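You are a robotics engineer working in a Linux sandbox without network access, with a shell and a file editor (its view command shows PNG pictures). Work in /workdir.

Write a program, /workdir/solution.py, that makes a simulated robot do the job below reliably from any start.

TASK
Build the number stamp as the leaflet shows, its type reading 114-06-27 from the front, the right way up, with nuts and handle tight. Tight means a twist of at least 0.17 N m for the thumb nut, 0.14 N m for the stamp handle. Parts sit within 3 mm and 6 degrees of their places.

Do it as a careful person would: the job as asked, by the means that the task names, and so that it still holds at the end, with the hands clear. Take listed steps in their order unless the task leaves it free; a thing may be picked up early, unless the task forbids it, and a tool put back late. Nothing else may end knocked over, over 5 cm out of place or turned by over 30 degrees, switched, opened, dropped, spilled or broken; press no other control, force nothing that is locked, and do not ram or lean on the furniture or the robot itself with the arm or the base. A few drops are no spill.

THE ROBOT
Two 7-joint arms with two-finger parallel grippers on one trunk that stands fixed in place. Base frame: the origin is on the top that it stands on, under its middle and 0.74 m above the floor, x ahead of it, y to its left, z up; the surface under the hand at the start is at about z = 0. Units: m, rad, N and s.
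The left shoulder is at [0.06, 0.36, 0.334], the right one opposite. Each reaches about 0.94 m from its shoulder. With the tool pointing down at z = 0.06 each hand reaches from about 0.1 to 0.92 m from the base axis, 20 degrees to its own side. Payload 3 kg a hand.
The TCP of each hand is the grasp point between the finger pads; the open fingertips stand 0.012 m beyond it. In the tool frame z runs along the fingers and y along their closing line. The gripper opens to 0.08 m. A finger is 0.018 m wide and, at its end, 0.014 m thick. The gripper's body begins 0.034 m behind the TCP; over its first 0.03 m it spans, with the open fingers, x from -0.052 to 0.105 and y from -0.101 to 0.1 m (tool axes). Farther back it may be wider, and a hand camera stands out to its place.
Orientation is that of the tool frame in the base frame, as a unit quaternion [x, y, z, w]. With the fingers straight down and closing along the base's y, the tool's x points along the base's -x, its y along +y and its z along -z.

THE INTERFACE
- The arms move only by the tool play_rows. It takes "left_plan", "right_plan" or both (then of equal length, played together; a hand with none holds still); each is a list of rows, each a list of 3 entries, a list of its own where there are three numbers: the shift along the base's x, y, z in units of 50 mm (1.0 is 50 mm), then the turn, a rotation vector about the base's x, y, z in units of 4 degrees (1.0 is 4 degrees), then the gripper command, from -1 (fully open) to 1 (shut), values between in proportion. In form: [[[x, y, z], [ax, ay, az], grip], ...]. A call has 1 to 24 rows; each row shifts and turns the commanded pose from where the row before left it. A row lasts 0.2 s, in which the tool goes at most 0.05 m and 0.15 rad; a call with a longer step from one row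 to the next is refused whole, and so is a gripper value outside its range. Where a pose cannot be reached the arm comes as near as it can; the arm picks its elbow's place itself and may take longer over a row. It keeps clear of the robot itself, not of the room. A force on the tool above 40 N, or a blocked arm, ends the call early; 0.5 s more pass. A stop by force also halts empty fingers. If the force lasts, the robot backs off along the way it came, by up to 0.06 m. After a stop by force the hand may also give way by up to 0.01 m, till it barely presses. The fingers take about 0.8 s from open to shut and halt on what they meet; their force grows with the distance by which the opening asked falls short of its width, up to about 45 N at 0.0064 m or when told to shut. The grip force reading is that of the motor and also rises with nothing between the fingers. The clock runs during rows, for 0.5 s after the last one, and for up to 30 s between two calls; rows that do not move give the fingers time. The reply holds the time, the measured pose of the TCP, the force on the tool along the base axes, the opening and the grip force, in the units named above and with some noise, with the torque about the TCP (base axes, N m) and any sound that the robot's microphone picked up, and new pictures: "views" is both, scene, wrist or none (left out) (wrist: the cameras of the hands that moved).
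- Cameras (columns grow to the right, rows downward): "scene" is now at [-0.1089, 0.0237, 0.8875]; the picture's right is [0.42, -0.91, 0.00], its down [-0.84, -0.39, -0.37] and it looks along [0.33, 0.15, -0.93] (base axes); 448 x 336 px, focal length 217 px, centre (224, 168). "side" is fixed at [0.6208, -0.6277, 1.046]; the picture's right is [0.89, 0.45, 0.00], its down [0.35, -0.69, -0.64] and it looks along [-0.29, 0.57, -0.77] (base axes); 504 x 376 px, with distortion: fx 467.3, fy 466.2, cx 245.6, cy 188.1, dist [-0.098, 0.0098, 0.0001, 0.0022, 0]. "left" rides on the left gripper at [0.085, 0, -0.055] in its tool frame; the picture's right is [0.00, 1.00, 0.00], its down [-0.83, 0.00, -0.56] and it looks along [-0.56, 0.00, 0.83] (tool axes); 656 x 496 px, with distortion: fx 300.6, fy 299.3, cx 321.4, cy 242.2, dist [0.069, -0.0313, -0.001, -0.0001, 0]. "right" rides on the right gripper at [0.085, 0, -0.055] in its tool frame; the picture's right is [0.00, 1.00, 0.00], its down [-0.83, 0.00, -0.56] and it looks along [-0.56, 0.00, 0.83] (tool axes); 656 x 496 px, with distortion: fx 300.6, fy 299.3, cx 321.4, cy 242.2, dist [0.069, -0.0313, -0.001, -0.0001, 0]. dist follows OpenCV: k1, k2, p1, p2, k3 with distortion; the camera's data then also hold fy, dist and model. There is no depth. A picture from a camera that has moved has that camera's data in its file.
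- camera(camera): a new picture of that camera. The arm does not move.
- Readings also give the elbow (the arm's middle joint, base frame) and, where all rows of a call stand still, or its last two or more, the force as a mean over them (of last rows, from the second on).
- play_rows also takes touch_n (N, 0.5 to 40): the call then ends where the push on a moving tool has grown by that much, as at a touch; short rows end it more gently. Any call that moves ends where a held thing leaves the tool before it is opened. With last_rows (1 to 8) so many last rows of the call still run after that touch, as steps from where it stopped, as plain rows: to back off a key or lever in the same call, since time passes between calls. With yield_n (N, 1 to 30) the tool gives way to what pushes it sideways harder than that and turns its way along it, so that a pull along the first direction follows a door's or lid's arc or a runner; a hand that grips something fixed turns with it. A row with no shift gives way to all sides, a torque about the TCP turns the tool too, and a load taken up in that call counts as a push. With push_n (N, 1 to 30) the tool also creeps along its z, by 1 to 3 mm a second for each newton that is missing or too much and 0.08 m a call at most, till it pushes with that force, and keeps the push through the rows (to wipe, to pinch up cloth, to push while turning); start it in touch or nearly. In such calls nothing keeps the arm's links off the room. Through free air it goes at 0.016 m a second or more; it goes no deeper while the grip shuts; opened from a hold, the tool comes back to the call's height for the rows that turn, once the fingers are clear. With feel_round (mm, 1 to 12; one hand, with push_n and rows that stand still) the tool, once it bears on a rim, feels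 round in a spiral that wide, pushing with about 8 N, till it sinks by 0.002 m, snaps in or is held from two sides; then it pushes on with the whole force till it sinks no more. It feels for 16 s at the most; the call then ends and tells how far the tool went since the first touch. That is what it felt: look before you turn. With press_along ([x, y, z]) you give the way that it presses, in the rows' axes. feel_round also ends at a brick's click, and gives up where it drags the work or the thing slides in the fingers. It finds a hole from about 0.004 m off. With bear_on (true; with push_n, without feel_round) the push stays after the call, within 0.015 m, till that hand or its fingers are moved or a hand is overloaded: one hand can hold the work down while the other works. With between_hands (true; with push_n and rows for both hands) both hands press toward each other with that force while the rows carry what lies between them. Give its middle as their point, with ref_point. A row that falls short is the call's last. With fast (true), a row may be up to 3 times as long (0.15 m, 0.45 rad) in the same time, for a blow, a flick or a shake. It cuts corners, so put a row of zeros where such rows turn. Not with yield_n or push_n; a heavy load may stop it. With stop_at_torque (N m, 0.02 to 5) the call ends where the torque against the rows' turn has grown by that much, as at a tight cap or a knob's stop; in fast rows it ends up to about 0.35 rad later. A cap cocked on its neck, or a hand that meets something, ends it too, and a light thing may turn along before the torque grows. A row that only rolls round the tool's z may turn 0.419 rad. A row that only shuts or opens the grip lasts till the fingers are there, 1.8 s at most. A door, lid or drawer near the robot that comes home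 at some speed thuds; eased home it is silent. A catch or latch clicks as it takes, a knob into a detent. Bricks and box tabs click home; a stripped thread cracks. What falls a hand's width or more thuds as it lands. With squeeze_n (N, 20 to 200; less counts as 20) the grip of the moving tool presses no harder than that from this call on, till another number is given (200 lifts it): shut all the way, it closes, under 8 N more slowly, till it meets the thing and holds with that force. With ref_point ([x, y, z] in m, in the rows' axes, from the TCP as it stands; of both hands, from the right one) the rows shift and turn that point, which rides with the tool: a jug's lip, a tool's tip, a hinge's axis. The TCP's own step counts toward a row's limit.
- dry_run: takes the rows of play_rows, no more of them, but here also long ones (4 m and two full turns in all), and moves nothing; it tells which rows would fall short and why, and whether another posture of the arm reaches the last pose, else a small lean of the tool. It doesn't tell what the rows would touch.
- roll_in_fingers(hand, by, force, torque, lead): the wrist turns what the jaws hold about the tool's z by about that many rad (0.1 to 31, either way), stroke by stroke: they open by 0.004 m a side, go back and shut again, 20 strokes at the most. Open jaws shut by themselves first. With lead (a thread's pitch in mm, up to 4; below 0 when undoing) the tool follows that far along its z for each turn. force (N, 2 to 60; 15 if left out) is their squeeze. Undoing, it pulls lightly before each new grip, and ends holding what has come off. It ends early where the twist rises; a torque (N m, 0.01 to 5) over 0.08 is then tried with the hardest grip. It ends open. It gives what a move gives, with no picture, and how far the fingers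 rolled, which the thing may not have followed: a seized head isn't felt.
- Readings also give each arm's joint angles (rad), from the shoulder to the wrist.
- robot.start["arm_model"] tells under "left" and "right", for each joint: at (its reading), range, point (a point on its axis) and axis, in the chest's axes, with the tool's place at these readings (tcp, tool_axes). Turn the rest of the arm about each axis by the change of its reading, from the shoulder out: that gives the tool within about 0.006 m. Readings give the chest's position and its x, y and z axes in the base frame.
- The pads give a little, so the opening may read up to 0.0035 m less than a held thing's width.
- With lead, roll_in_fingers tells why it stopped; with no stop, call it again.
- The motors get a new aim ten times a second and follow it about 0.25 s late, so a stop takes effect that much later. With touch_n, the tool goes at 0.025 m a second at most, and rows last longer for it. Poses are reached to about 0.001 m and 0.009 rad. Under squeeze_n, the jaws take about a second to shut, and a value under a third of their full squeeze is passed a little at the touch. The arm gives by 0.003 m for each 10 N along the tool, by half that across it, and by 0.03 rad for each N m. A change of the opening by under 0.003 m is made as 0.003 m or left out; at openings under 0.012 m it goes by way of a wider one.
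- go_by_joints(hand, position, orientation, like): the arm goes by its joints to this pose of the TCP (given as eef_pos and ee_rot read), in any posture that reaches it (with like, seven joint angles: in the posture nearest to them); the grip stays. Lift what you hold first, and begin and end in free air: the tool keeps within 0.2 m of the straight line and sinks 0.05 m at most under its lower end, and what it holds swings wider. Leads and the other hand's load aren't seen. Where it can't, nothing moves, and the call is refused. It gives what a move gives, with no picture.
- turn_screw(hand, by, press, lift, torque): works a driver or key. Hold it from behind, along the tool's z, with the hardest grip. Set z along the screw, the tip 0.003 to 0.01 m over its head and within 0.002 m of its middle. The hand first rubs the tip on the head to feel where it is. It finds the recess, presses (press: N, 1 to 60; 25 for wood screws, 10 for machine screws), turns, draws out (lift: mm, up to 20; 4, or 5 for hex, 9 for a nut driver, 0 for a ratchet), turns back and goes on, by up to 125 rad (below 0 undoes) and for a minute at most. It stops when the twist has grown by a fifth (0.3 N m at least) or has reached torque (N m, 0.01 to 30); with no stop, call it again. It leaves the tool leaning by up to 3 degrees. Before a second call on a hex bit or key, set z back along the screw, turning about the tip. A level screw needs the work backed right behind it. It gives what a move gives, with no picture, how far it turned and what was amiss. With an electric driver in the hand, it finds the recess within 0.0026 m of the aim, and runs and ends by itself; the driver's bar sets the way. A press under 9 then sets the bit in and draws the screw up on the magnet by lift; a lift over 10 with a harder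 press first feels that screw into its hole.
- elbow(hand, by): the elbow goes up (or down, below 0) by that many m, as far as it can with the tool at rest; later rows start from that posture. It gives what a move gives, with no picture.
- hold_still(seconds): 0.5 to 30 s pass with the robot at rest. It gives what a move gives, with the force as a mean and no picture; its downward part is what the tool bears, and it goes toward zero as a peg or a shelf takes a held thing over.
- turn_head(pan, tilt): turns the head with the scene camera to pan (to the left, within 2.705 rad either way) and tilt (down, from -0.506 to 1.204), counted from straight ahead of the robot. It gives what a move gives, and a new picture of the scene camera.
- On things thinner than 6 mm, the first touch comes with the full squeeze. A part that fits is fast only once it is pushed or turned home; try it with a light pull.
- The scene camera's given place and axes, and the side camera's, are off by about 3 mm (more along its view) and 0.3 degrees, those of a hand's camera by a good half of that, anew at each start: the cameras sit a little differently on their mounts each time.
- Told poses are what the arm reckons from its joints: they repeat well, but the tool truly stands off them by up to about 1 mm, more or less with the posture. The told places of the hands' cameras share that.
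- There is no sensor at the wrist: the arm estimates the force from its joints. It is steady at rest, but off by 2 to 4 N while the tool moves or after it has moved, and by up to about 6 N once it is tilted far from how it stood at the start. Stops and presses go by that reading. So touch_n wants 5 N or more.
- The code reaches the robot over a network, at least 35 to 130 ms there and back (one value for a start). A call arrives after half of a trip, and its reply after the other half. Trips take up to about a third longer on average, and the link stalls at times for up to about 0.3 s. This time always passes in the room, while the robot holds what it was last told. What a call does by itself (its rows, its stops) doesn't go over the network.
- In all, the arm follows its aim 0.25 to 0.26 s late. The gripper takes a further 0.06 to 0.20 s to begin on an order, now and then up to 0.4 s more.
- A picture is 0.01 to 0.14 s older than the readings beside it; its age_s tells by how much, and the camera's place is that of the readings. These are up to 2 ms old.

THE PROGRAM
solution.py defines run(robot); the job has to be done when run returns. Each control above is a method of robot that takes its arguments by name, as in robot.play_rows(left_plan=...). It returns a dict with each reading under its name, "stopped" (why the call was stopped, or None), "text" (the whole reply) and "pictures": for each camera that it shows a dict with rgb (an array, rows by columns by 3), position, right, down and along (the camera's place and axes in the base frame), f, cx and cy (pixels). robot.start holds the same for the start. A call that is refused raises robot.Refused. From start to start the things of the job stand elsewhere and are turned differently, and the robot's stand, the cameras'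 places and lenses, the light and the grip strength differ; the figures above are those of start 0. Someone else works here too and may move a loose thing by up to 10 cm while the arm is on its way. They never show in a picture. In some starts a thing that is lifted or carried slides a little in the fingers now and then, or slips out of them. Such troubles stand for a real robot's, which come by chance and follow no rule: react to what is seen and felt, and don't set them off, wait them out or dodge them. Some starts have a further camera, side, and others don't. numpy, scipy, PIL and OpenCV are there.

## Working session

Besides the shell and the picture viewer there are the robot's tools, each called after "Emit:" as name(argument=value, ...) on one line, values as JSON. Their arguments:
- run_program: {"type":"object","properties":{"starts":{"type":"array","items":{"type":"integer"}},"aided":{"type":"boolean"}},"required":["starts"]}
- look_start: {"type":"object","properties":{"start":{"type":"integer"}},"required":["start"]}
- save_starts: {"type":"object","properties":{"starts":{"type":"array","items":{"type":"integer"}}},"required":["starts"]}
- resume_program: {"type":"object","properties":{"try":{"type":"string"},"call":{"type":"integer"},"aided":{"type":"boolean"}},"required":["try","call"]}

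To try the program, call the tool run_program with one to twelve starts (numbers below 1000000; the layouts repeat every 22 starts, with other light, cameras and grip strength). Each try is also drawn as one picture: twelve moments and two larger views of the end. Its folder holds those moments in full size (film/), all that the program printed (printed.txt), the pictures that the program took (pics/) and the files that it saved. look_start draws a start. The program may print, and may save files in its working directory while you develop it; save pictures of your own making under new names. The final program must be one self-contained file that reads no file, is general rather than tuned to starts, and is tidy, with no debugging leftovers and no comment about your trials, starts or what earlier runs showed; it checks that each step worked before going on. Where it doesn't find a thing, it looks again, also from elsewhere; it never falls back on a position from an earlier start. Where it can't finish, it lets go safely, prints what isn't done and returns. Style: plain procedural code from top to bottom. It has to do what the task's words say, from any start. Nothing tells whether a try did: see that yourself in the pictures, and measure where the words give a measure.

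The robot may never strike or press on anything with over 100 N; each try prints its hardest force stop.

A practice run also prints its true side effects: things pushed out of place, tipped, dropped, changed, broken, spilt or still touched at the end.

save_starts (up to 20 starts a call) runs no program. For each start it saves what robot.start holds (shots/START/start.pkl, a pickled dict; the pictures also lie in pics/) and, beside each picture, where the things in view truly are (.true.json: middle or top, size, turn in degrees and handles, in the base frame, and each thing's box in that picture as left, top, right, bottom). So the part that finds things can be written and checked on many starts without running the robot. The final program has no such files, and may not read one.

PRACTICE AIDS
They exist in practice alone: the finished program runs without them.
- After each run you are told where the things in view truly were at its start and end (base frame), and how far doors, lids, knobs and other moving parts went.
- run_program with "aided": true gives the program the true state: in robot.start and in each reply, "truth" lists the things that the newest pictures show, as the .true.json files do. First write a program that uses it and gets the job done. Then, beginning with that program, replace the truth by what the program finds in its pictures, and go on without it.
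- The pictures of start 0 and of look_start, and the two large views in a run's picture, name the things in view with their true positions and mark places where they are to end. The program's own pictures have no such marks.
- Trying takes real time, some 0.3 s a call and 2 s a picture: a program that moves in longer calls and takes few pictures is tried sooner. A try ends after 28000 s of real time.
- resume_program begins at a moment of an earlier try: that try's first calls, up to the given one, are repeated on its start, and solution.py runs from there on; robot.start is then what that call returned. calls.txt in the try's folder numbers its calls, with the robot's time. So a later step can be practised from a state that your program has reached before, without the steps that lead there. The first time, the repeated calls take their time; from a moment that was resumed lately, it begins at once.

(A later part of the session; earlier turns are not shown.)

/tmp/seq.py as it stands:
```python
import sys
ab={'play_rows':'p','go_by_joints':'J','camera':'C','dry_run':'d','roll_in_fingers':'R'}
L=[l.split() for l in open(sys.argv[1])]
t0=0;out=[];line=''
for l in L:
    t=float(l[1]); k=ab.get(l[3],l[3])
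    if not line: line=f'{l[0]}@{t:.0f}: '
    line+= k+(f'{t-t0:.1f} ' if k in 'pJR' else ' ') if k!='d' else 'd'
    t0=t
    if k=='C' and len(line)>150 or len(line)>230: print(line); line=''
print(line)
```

View /tmp/f.png

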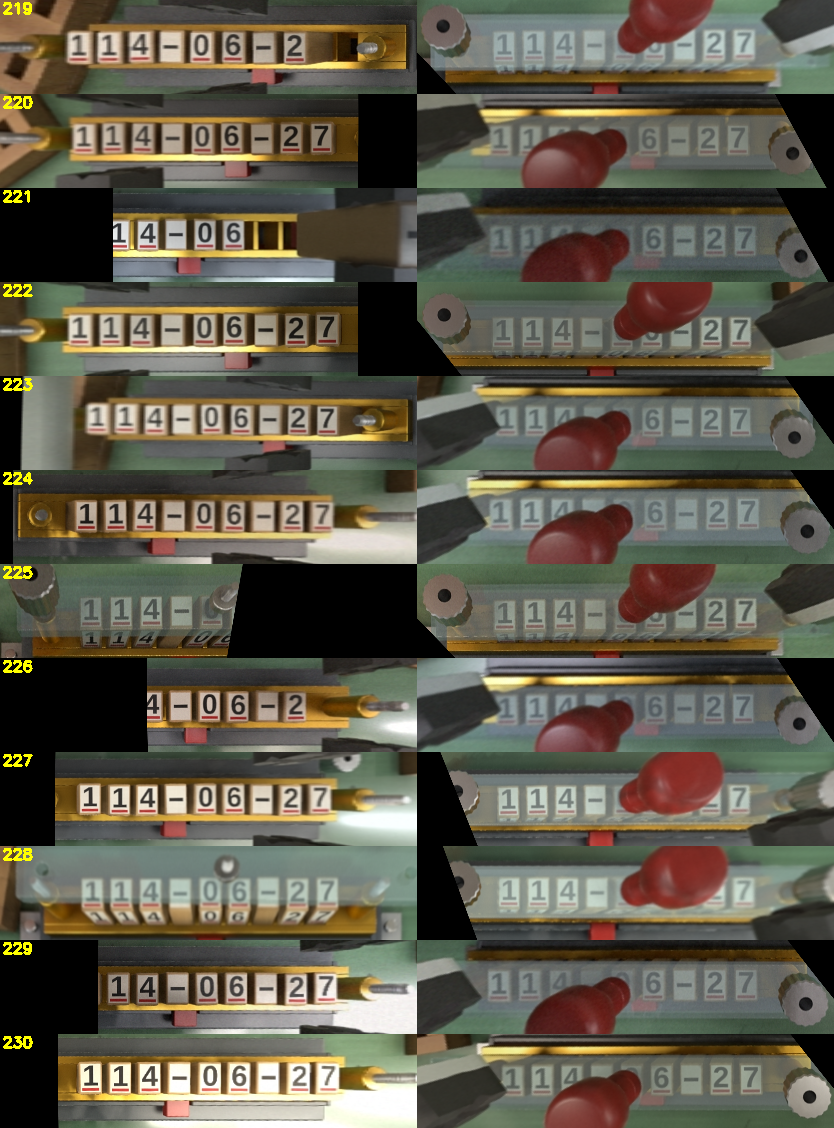

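View /tmp/e.png

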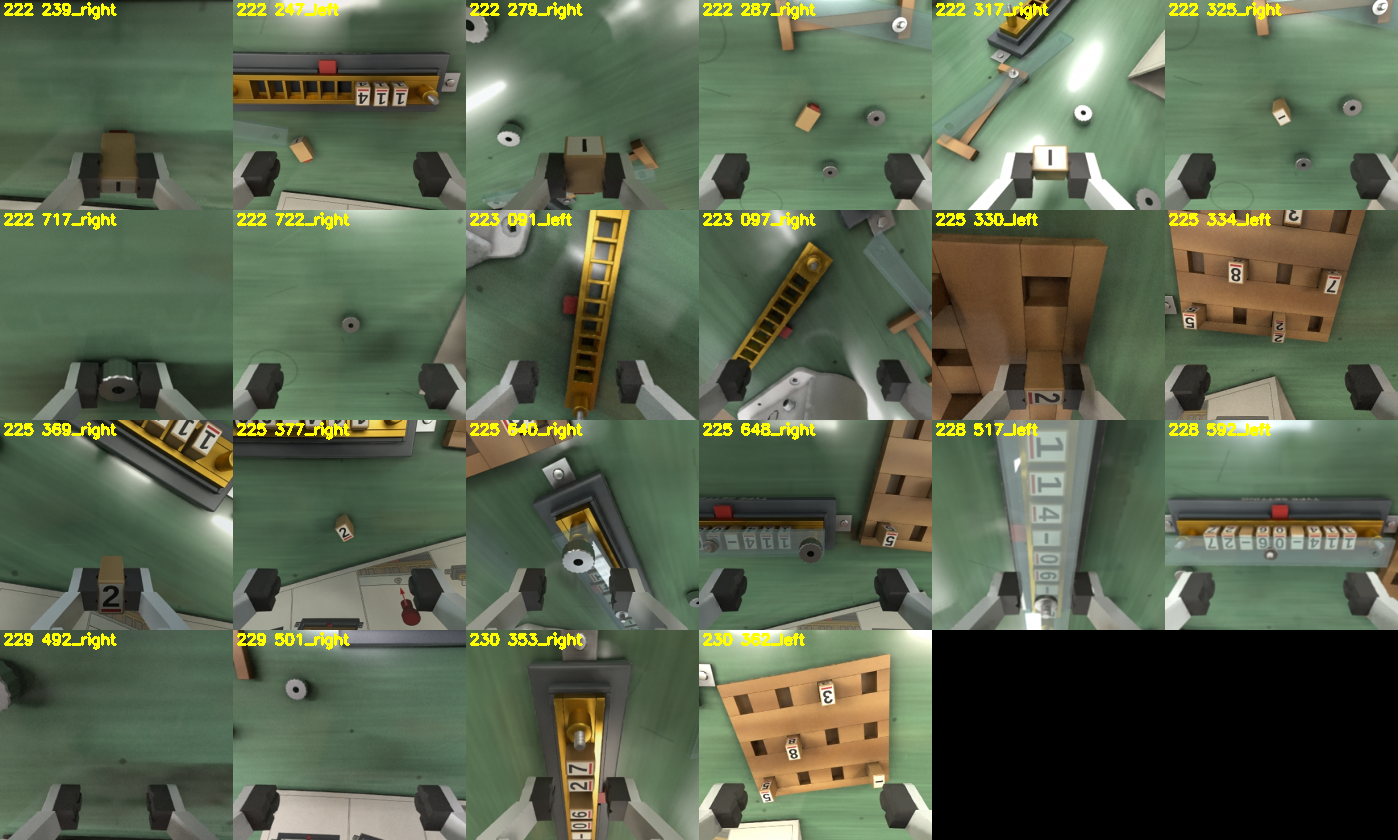

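```bash
cd /workdir; python /tmp/seq.py runs/064_start225/calls.txt | awk -F@ '$1>=520' | sed -E 's/d{3,}/D/g' | cut -c1-230; echo; python /tmp/seq.py runs/064_start228/calls.txt | awk -F@ '$1>=340 && $1<640' | cut -c1-240; for r in runs/052_start159 runs/048_start137 runs/058_start203 runs/055_start181; do [ -f $r/trace.txt ] && { echo $r; grep -E "screwed|no roll room|===== (nut|handle)" $r/trace.txt | cut -c1-110; }; done; python - <<'E'
import cv2
im=cv2.imread('/workdir/runs/059_start215/film.png')[625:800,1000:1190]
cv2.imwrite('/tmp/g.png',cv2.resize(im[::-1,::-1],None,fx=4,fy=4,interpolation=cv2.INTER_CUBIC))
E
```

```text
553@713: p1.8 p1.4 p1.6 dp0.8 p0.8 p1.2 p1.2 p0.8 p1.4 p1.6 p0.8 p1.2 p1.2 p1.1 C p1.8 p1.4 p1.2 p0.8 p1.2 p1.6 p0.8 p1.2 p1.2 p0.8 p1.4 p1.7 p1.0 C p1.8 p1.2 p1.4 p0.8 J2.3 J4.9 p1.4 C 
591@761: J2.9 C J3.5 C J8.9 C J3.0 C J3.6 C J4.6 C J4.6 C J3.0 C J3.9 C J5.1 C J4.1 C J3.0 C J4.1 C J5.1 C J5.4 C J1.5 C J1.8 C J2.2 J2.2 p1.6 C J1.5 C 
631@837: J1.9 C J2.0 C J6.6 J2.4 C J3.0 C J3.6 C J4.7 C p3.9 J1.8 J2.4 J2.4 J1.3 C dp1.0 C p1.3 p1.0 p1.6 p1.2 C p1.7 dp1.7 p0.8 p1.2 dp3.7 p2.0 dp3.0 p0.8 p1.3 dp3.2 p1.4 dp3.0 p0.8 p1.2 dp3.0 p1.2 dp3.1 p0.8 p1.2 dp3.0 p1.2 dp3.
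689@922: p0.7 p1.4 dp3.0 p1.2 dp3.0 p0.8 p1.2 dp3.0 p1.2 dp3.0 p0.8 p1.2 dp3.0 p1.2 dp2.9 p0.8 p1.2 dp3.0 p1.2 dp3.0 p0.8 p1.2 dp3.0 p1.2 dp3.0 p0.7 p1.3 dp3.0 p1.4 dp3.0 p0.8 p1.4 dp2.9 p1.2 dp3.0 p0.8 p1.6 dp3.0 p1.4 dp3.0 p0.8 
747@1012: R12.4 p1.0 p1.0 C p2.3 J5.7 C dp2.0 C p1.2 p1.0 p1.4 p1.2 C p1.7 dp1.9 C dp1.4 C dp0.8 p2.2 ddp1.2 ddp1.0 p1.2 ddp1.0 p0.8 p1.4 ddp1.0 p1.2 ddp1.0 p0.8 p1.4 ddp0.9 p1.2 ddp1.0 p0.8 p1.2 ddp1.0 p1.2 ddp1.1 p0.8 p1.4 Dp1.0
815@1065: p1.2 ddp1.0 p0.8 p1.3 ddp1.8 p1.9 ddp1.1 p0.8 p1.2 ddp1.0 p1.6 ddp1.0 p0.8 p1.2 ddp1.1 p1.2 ddp1.0 p0.8 p1.4 ddp1.1 p1.2 ddp1.0 p0.8 p1.2 ddp1.7 p2.4 ddp1.0 p0.8 p1.2 ddp1.0 p1.2 ddp1.2 p0.8 p1.4 ddp1.7 p2.0 ddp1.0 p0.8 
884@1114: Dp1.0 p1.2 ddp1.0 p0.8 p1.2 ddp1.0 p1.2 ddp1.0 p0.8 p1.4 ddp1.8 p1.9 ddp1.0 p0.8 p1.4 Dp1.0 p1.2 ddp1.0 p0.8 p1.5 ddp1.0 p1.4 ddp1.0 p0.7 p1.2 ddp1.0 p1.2 ddp1.0 p0.8 p1.2 ddp1.1 p1.2 ddp1.0 p0.8 p1.2 ddp1.0 p1.2 ddp1.0 
956@1160: p0.8 p1.4 Dp1.1 p1.1 ddp1.0 p0.7 p1.4 ddp1.8 p1.9 ddp1.0 p0.8 p1.4 ddp1.0 p1.2 ddp1.0 p0.8 p1.2 ddp1.2 p1.2 ddp0.9 p0.8 p1.2 Dp1.0 p1.2 ddp1.0 p0.9 p1.1 ddp1.0 p1.2 ddp1.0 p0.8 p1.4 ddp1.0 p1.2 ddp1.0 p0.8 p1.2 ddp0.9 
1026@1205: p1.3 ddp1.0 p0.8 p1.4 Dp1.0 p1.2 ddp1.0 p0.8 p1.3 Dp1.0 p1.4 ddp1.0 p0.8 p1.2 ddp0.9 p1.2 ddp1.0 p0.8 p1.4 ddp1.0 p1.2 ddp1.0 p0.7 p1.3 ddp1.0 p1.2 ddp1.0 p0.8 p1.4 ddp1.0 p1.2 ddp1.0 p0.8 p1.2 Dp1.7 p2.4 ddp1.0 p0.8 
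1097@1250: p1.2 ddp1.1 p1.2 ddp1.0 p0.8 p1.2 Dp0.9 p1.2 ddp1.1 p0.7 p1.2 ddp1.0 p1.4 ddp1.0 p0.8 p1.2 ddp1.0 p1.2 ddp1.0 p0.8 p1.4 Dp1.0 p1.2 ddp1.0 p0.8 p1.2 ddp1.2 p1.3 ddp1.0 p0.8 p1.4 ddp1.0 p1.2 ddp1.0 p0.8 p1.3 Dp1.8 p1.9 
1168@1294: ddp1.0 p0.8 p1.2 ddp1.0 p1.2 ddp1.0 p0.8 p1.4 Dp1.8 p1.9 ddp1.0 p0.7 p1.4 ddp1.0 p1.2 ddp1.0 p0.8 p1.4 ddp1.0 p1.2 ddp1.0 p0.8 p1.2 Dp1.0 p1.2 ddp1.0 p0.8 p1.2 Dp1.2 p1.2 Dp1.0 p0.8 p1.2 ddp1.0 p1.2 ddp1.0 p0.8 
1240@1339: p1.2 Dp1.0 p1.6 ddp1.0 p0.8 p1.4 ddp1.0 p1.2 ddp1.0 p0.8 p1.4 ddp1.0 p1.2 ddp0.9 p0.8 p1.2 ddp1.0 p1.2 ddp1.0 p0.8 p1.4 ddp1.0 p1.2 ddp1.0 p0.8 p1.2 ddp1.0 p1.1 ddp1.0 p0.8 p1.4 ddp1.0 p1.2 ddp1.0 p0.8 p1.2 Dp1.0 p1.2 
1310@1382: ddp1.0 p0.8 p1.4 ddp1.0 p1.2 ddp1.0 p0.8 p1.4 Dp1.0 p1.4 ddp1.0 p0.8 p1.2 Dp1.0 R23.1 p1.2 p1.0 C p6.3 p0.8 J2.6 J3.2 J2.6 C dp2.0 C p1.3 p1.0 p1.4 p1.2 C 
1356@1448: p1.6 J3.4 J2.8 C dp2.3 p2.5 p1.2 p1.4 p2.9 J2.3 J1.5 J1.5 J3.1 C dp2.0 C p1.3 p1.8 p1.3 p1.2 C p1.6 J1.9 J2.3 C dp1.4 C dp0.8 p2.5 dp1.7 dp3.0 p2.0 dp3.0 p0.8 p1.2 dp3.0 p1.2 dp3.0 p0.8 p1.2 dp3.7 p1.9 dp3.0 p0.8 p1.2 d
1414@1530: p2.2 dp3.0 p0.7 p1.4 dp3.0 p1.4 dp2.4 p0.8 p1.2 dp1.2 p1.2 dp1.3 p0.8 p1.1 dp1.1 p1.2 dp1.1 p0.8 p1.2 dp1.2 p1.2 dp1.2 p0.8 p1.2 dp1.2 p1.6 dp1.2 p0.8 p1.2 dp1.1 p1.2 dp1.2 p0.8 p1.4 dp1.2 p1.2 dp1.2 p0.8 p1.4 R12.3 p1.
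1470@1595: p1.1 C p0.9 J2.1 J3.5 

353@430: dp0.7 p1.7 p0.8 C dp0.8 C dp0.7 p1.9 p0.8 p0.8 p1.7 p0.7 p1.0 p1.7 p0.8 p0.7 p1.6 p0.8 p0.9 p1.6 p0.7 p1.0 p1.7 p0.7 p0.8 p1.9 p0.7 p1.0 p1.7 p0.8 p1.0 p1.8 p0.7 p1.0 p1.7 p0.7 p1.2 p1.9 p0.7 C 
396@472: dp0.8 C dp0.8 p0.8 p1.8 p0.7 p0.8 p1.8 p0.7 p0.8 p1.7 p0.8 p0.8 p1.8 p0.7 p1.0 p1.9 p0.8 p1.0 p1.8 p0.8 p1.0 p1.8 p0.7 p1.0 p1.9 p0.7 p1.0 p1.7 p0.8 p1.0 p1.8 p0.8 p0.9 p1.9 p0.7 p1.2 p1.7 p0.8 p0.7 p1.8 p0.8 p1.2 p2.0 p0.7 
443@524: p0.8 p1.8 p0.7 p1.0 p1.8 p0.8 p0.9 p2.0 p0.8 p1.1 p2.0 p0.7 p1.2 p1.9 p0.7 p1.2 p1.7 p0.8 p1.2 p1.7 p0.7 C dp0.8 C dp0.8 p0.7 p2.0 p0.8 p0.7 p1.9 p0.7 p0.8 p1.8 p0.7 p0.8 p1.5 p0.8 p0.9 p1.9 p0.7 p1.0 p1.9 p0.7 p0.8 p1.7 p0.8 
491@576: p1.0 p1.8 p0.7 p1.0 p1.9 p0.8 p1.0 p1.7 p0.7 p1.2 p1.9 p0.8 p1.1 p1.9 p0.7 p1.1 p1.9 p0.7 p1.2 p1.7 p0.7 p1.0 p1.8 p0.7 p1.2 p1.7 p0.8 p1.2 p1.8 p0.8 p1.0 p1.6 p0.8 p1.2 p1.9 p0.8 p1.2 p1.8 p0.8 p1.2 p1.8 p0.7 p0.9 p1.8 p1.1 
536@631: p1.0 J2.6 p1.4 C J6.1 C J3.9 C J5.4 C J6.1 C J3.9 C J4.2 C J11.9 J2.3 J3.0 J1.5 C p1.3 J0.8 C dp1.0 C p1.3 p0.9 p1.4 p1.2 C p1.0 J0.8 C dp1.0 C 
574@695: dp0.8 p1.8 p0.8 C dp0.7 C dp0.8 p1.7 p0.8 p0.8 p1.8 p0.7 p0.8 p1.8 p0.8 p0.7 p1.8 p0.8 p1.0 p1.5 p0.8 p1.0 p1.6 p0.8 p0.7 p3.0 p2.0 p1.4 p1.0 C 
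607@731: p3.3 J1.3 J2.0 C dp2.0 C p1.2 p1.0 p1.4 p1.1 C p1.6 J2.1 C dp1.4 C dp1.0 p2.1 dp3.1 dp3.0 p1.1 dp3.0 p0.7 p1.2 dp2.9 p1.2 dp2.9 p0.8 p1.2 dp3.1 p1.2 dp3.0 p0.7 p1.2 dp3.0 p1.2 dp2.9 p0.8 p1.2 dp3.0 p1.2 dp3.2 p0.7 p1.4 dp3.0 
runs/052_start159
[360 428] ===== nut 1 None direct right 1.57 [-1.   0.   0.   0.   0.   1.   0.   0.  -0.   0.  -1.  14.5] 39 
[483 556] no roll room
[486 558] screwed nut 1 False 0.97 0.89 True
[499 572] no roll room
[502 574] screwed nut 1 False 1.62 0.9 True
[513 587] no roll room
[516 590] screwed nut 1 False 1.71 0.9 True
[533 607] no roll room
[536 610] screwed nut 1 False 1.88 0.8 True
[556 651] ===== nut 1 None direct left 0.2 [-1.   0.   0.   0.   0.   1.   0.   0.  -0.   0.  -1.  14.5] 39 39
[663 801] screwed nut 1 True -0.01 0.88 True
[663 801] ===== nut 2 None direct left 1.98 [ 0.94 -0.34 -0.    0.   -0.34 -0.94  0.    0.   -0.    0.   -1.  
[1066 1066] screwed nut 2 True 0.37 0.88 True
[1066 1066] ===== handle None relay 0->0 right 0.76 [-0.5  -0.87  0.    0.   -0.87  0.5   0.    0.   -0.    0.
[1090 1106] ===== handle None direct left 0.7 [-1.  0.  0.  0.  0.  1.  0.  0. -0.  0. -1. 28.] 46 46 [380.15 
[1197 1235] screwed handle True 0.32 0.89 True
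runs/048_start137
[381 472] ===== nut 1 None direct right 1.59 [-1.   0.   0.   0.   0.   1.   0.   0.  -0.   0.  -1.  14.5] 39 
[681 754] no roll room
[684 757] screwed nut 1 False 1.43 0.83 True
[784 854] screwed nut 1 True 1.27 0.77 True
[784 854] ===== nut 2 None direct left 2.13 [ 0.94 -0.34 -0.    0.   -0.34 -0.94  0.    0.   -0.    0.   -1.  
[810 906] ===== nut 2 None relay 0->0 left 1.25 [-0.49 -0.87 -0.09  0.78 -0.85  0.5  -0.15  1.35  0.17  0.   -
[831 943] ===== nut 2 None direct left 1.99 [-0.5  -0.87  0.    0.   -0.87  0.5   0.    0.   -0.    0.   -1.  
[1407 1315] screwed nut 2 True 0.19 0.93 True
[1407 1315] ===== handle None relay 0->0 right 0.76 [-0.5  -0.87  0.    0.   -0.87  0.5   0.    0.   -0.    0.
[1431 1354] ===== handle None direct left 0.69 [-1.  0.  0.  0.  0.  1.  0.  0. -0.  0. -1. 28.] 46 46 [380.11
[1545 1514] screwed handle True 0.46 0.86 True
```

View /tmp/g.png

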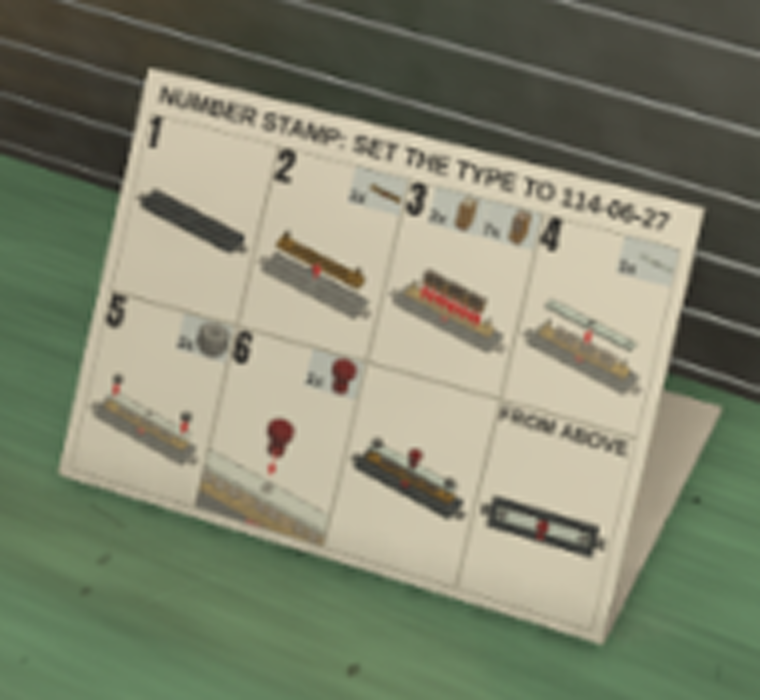

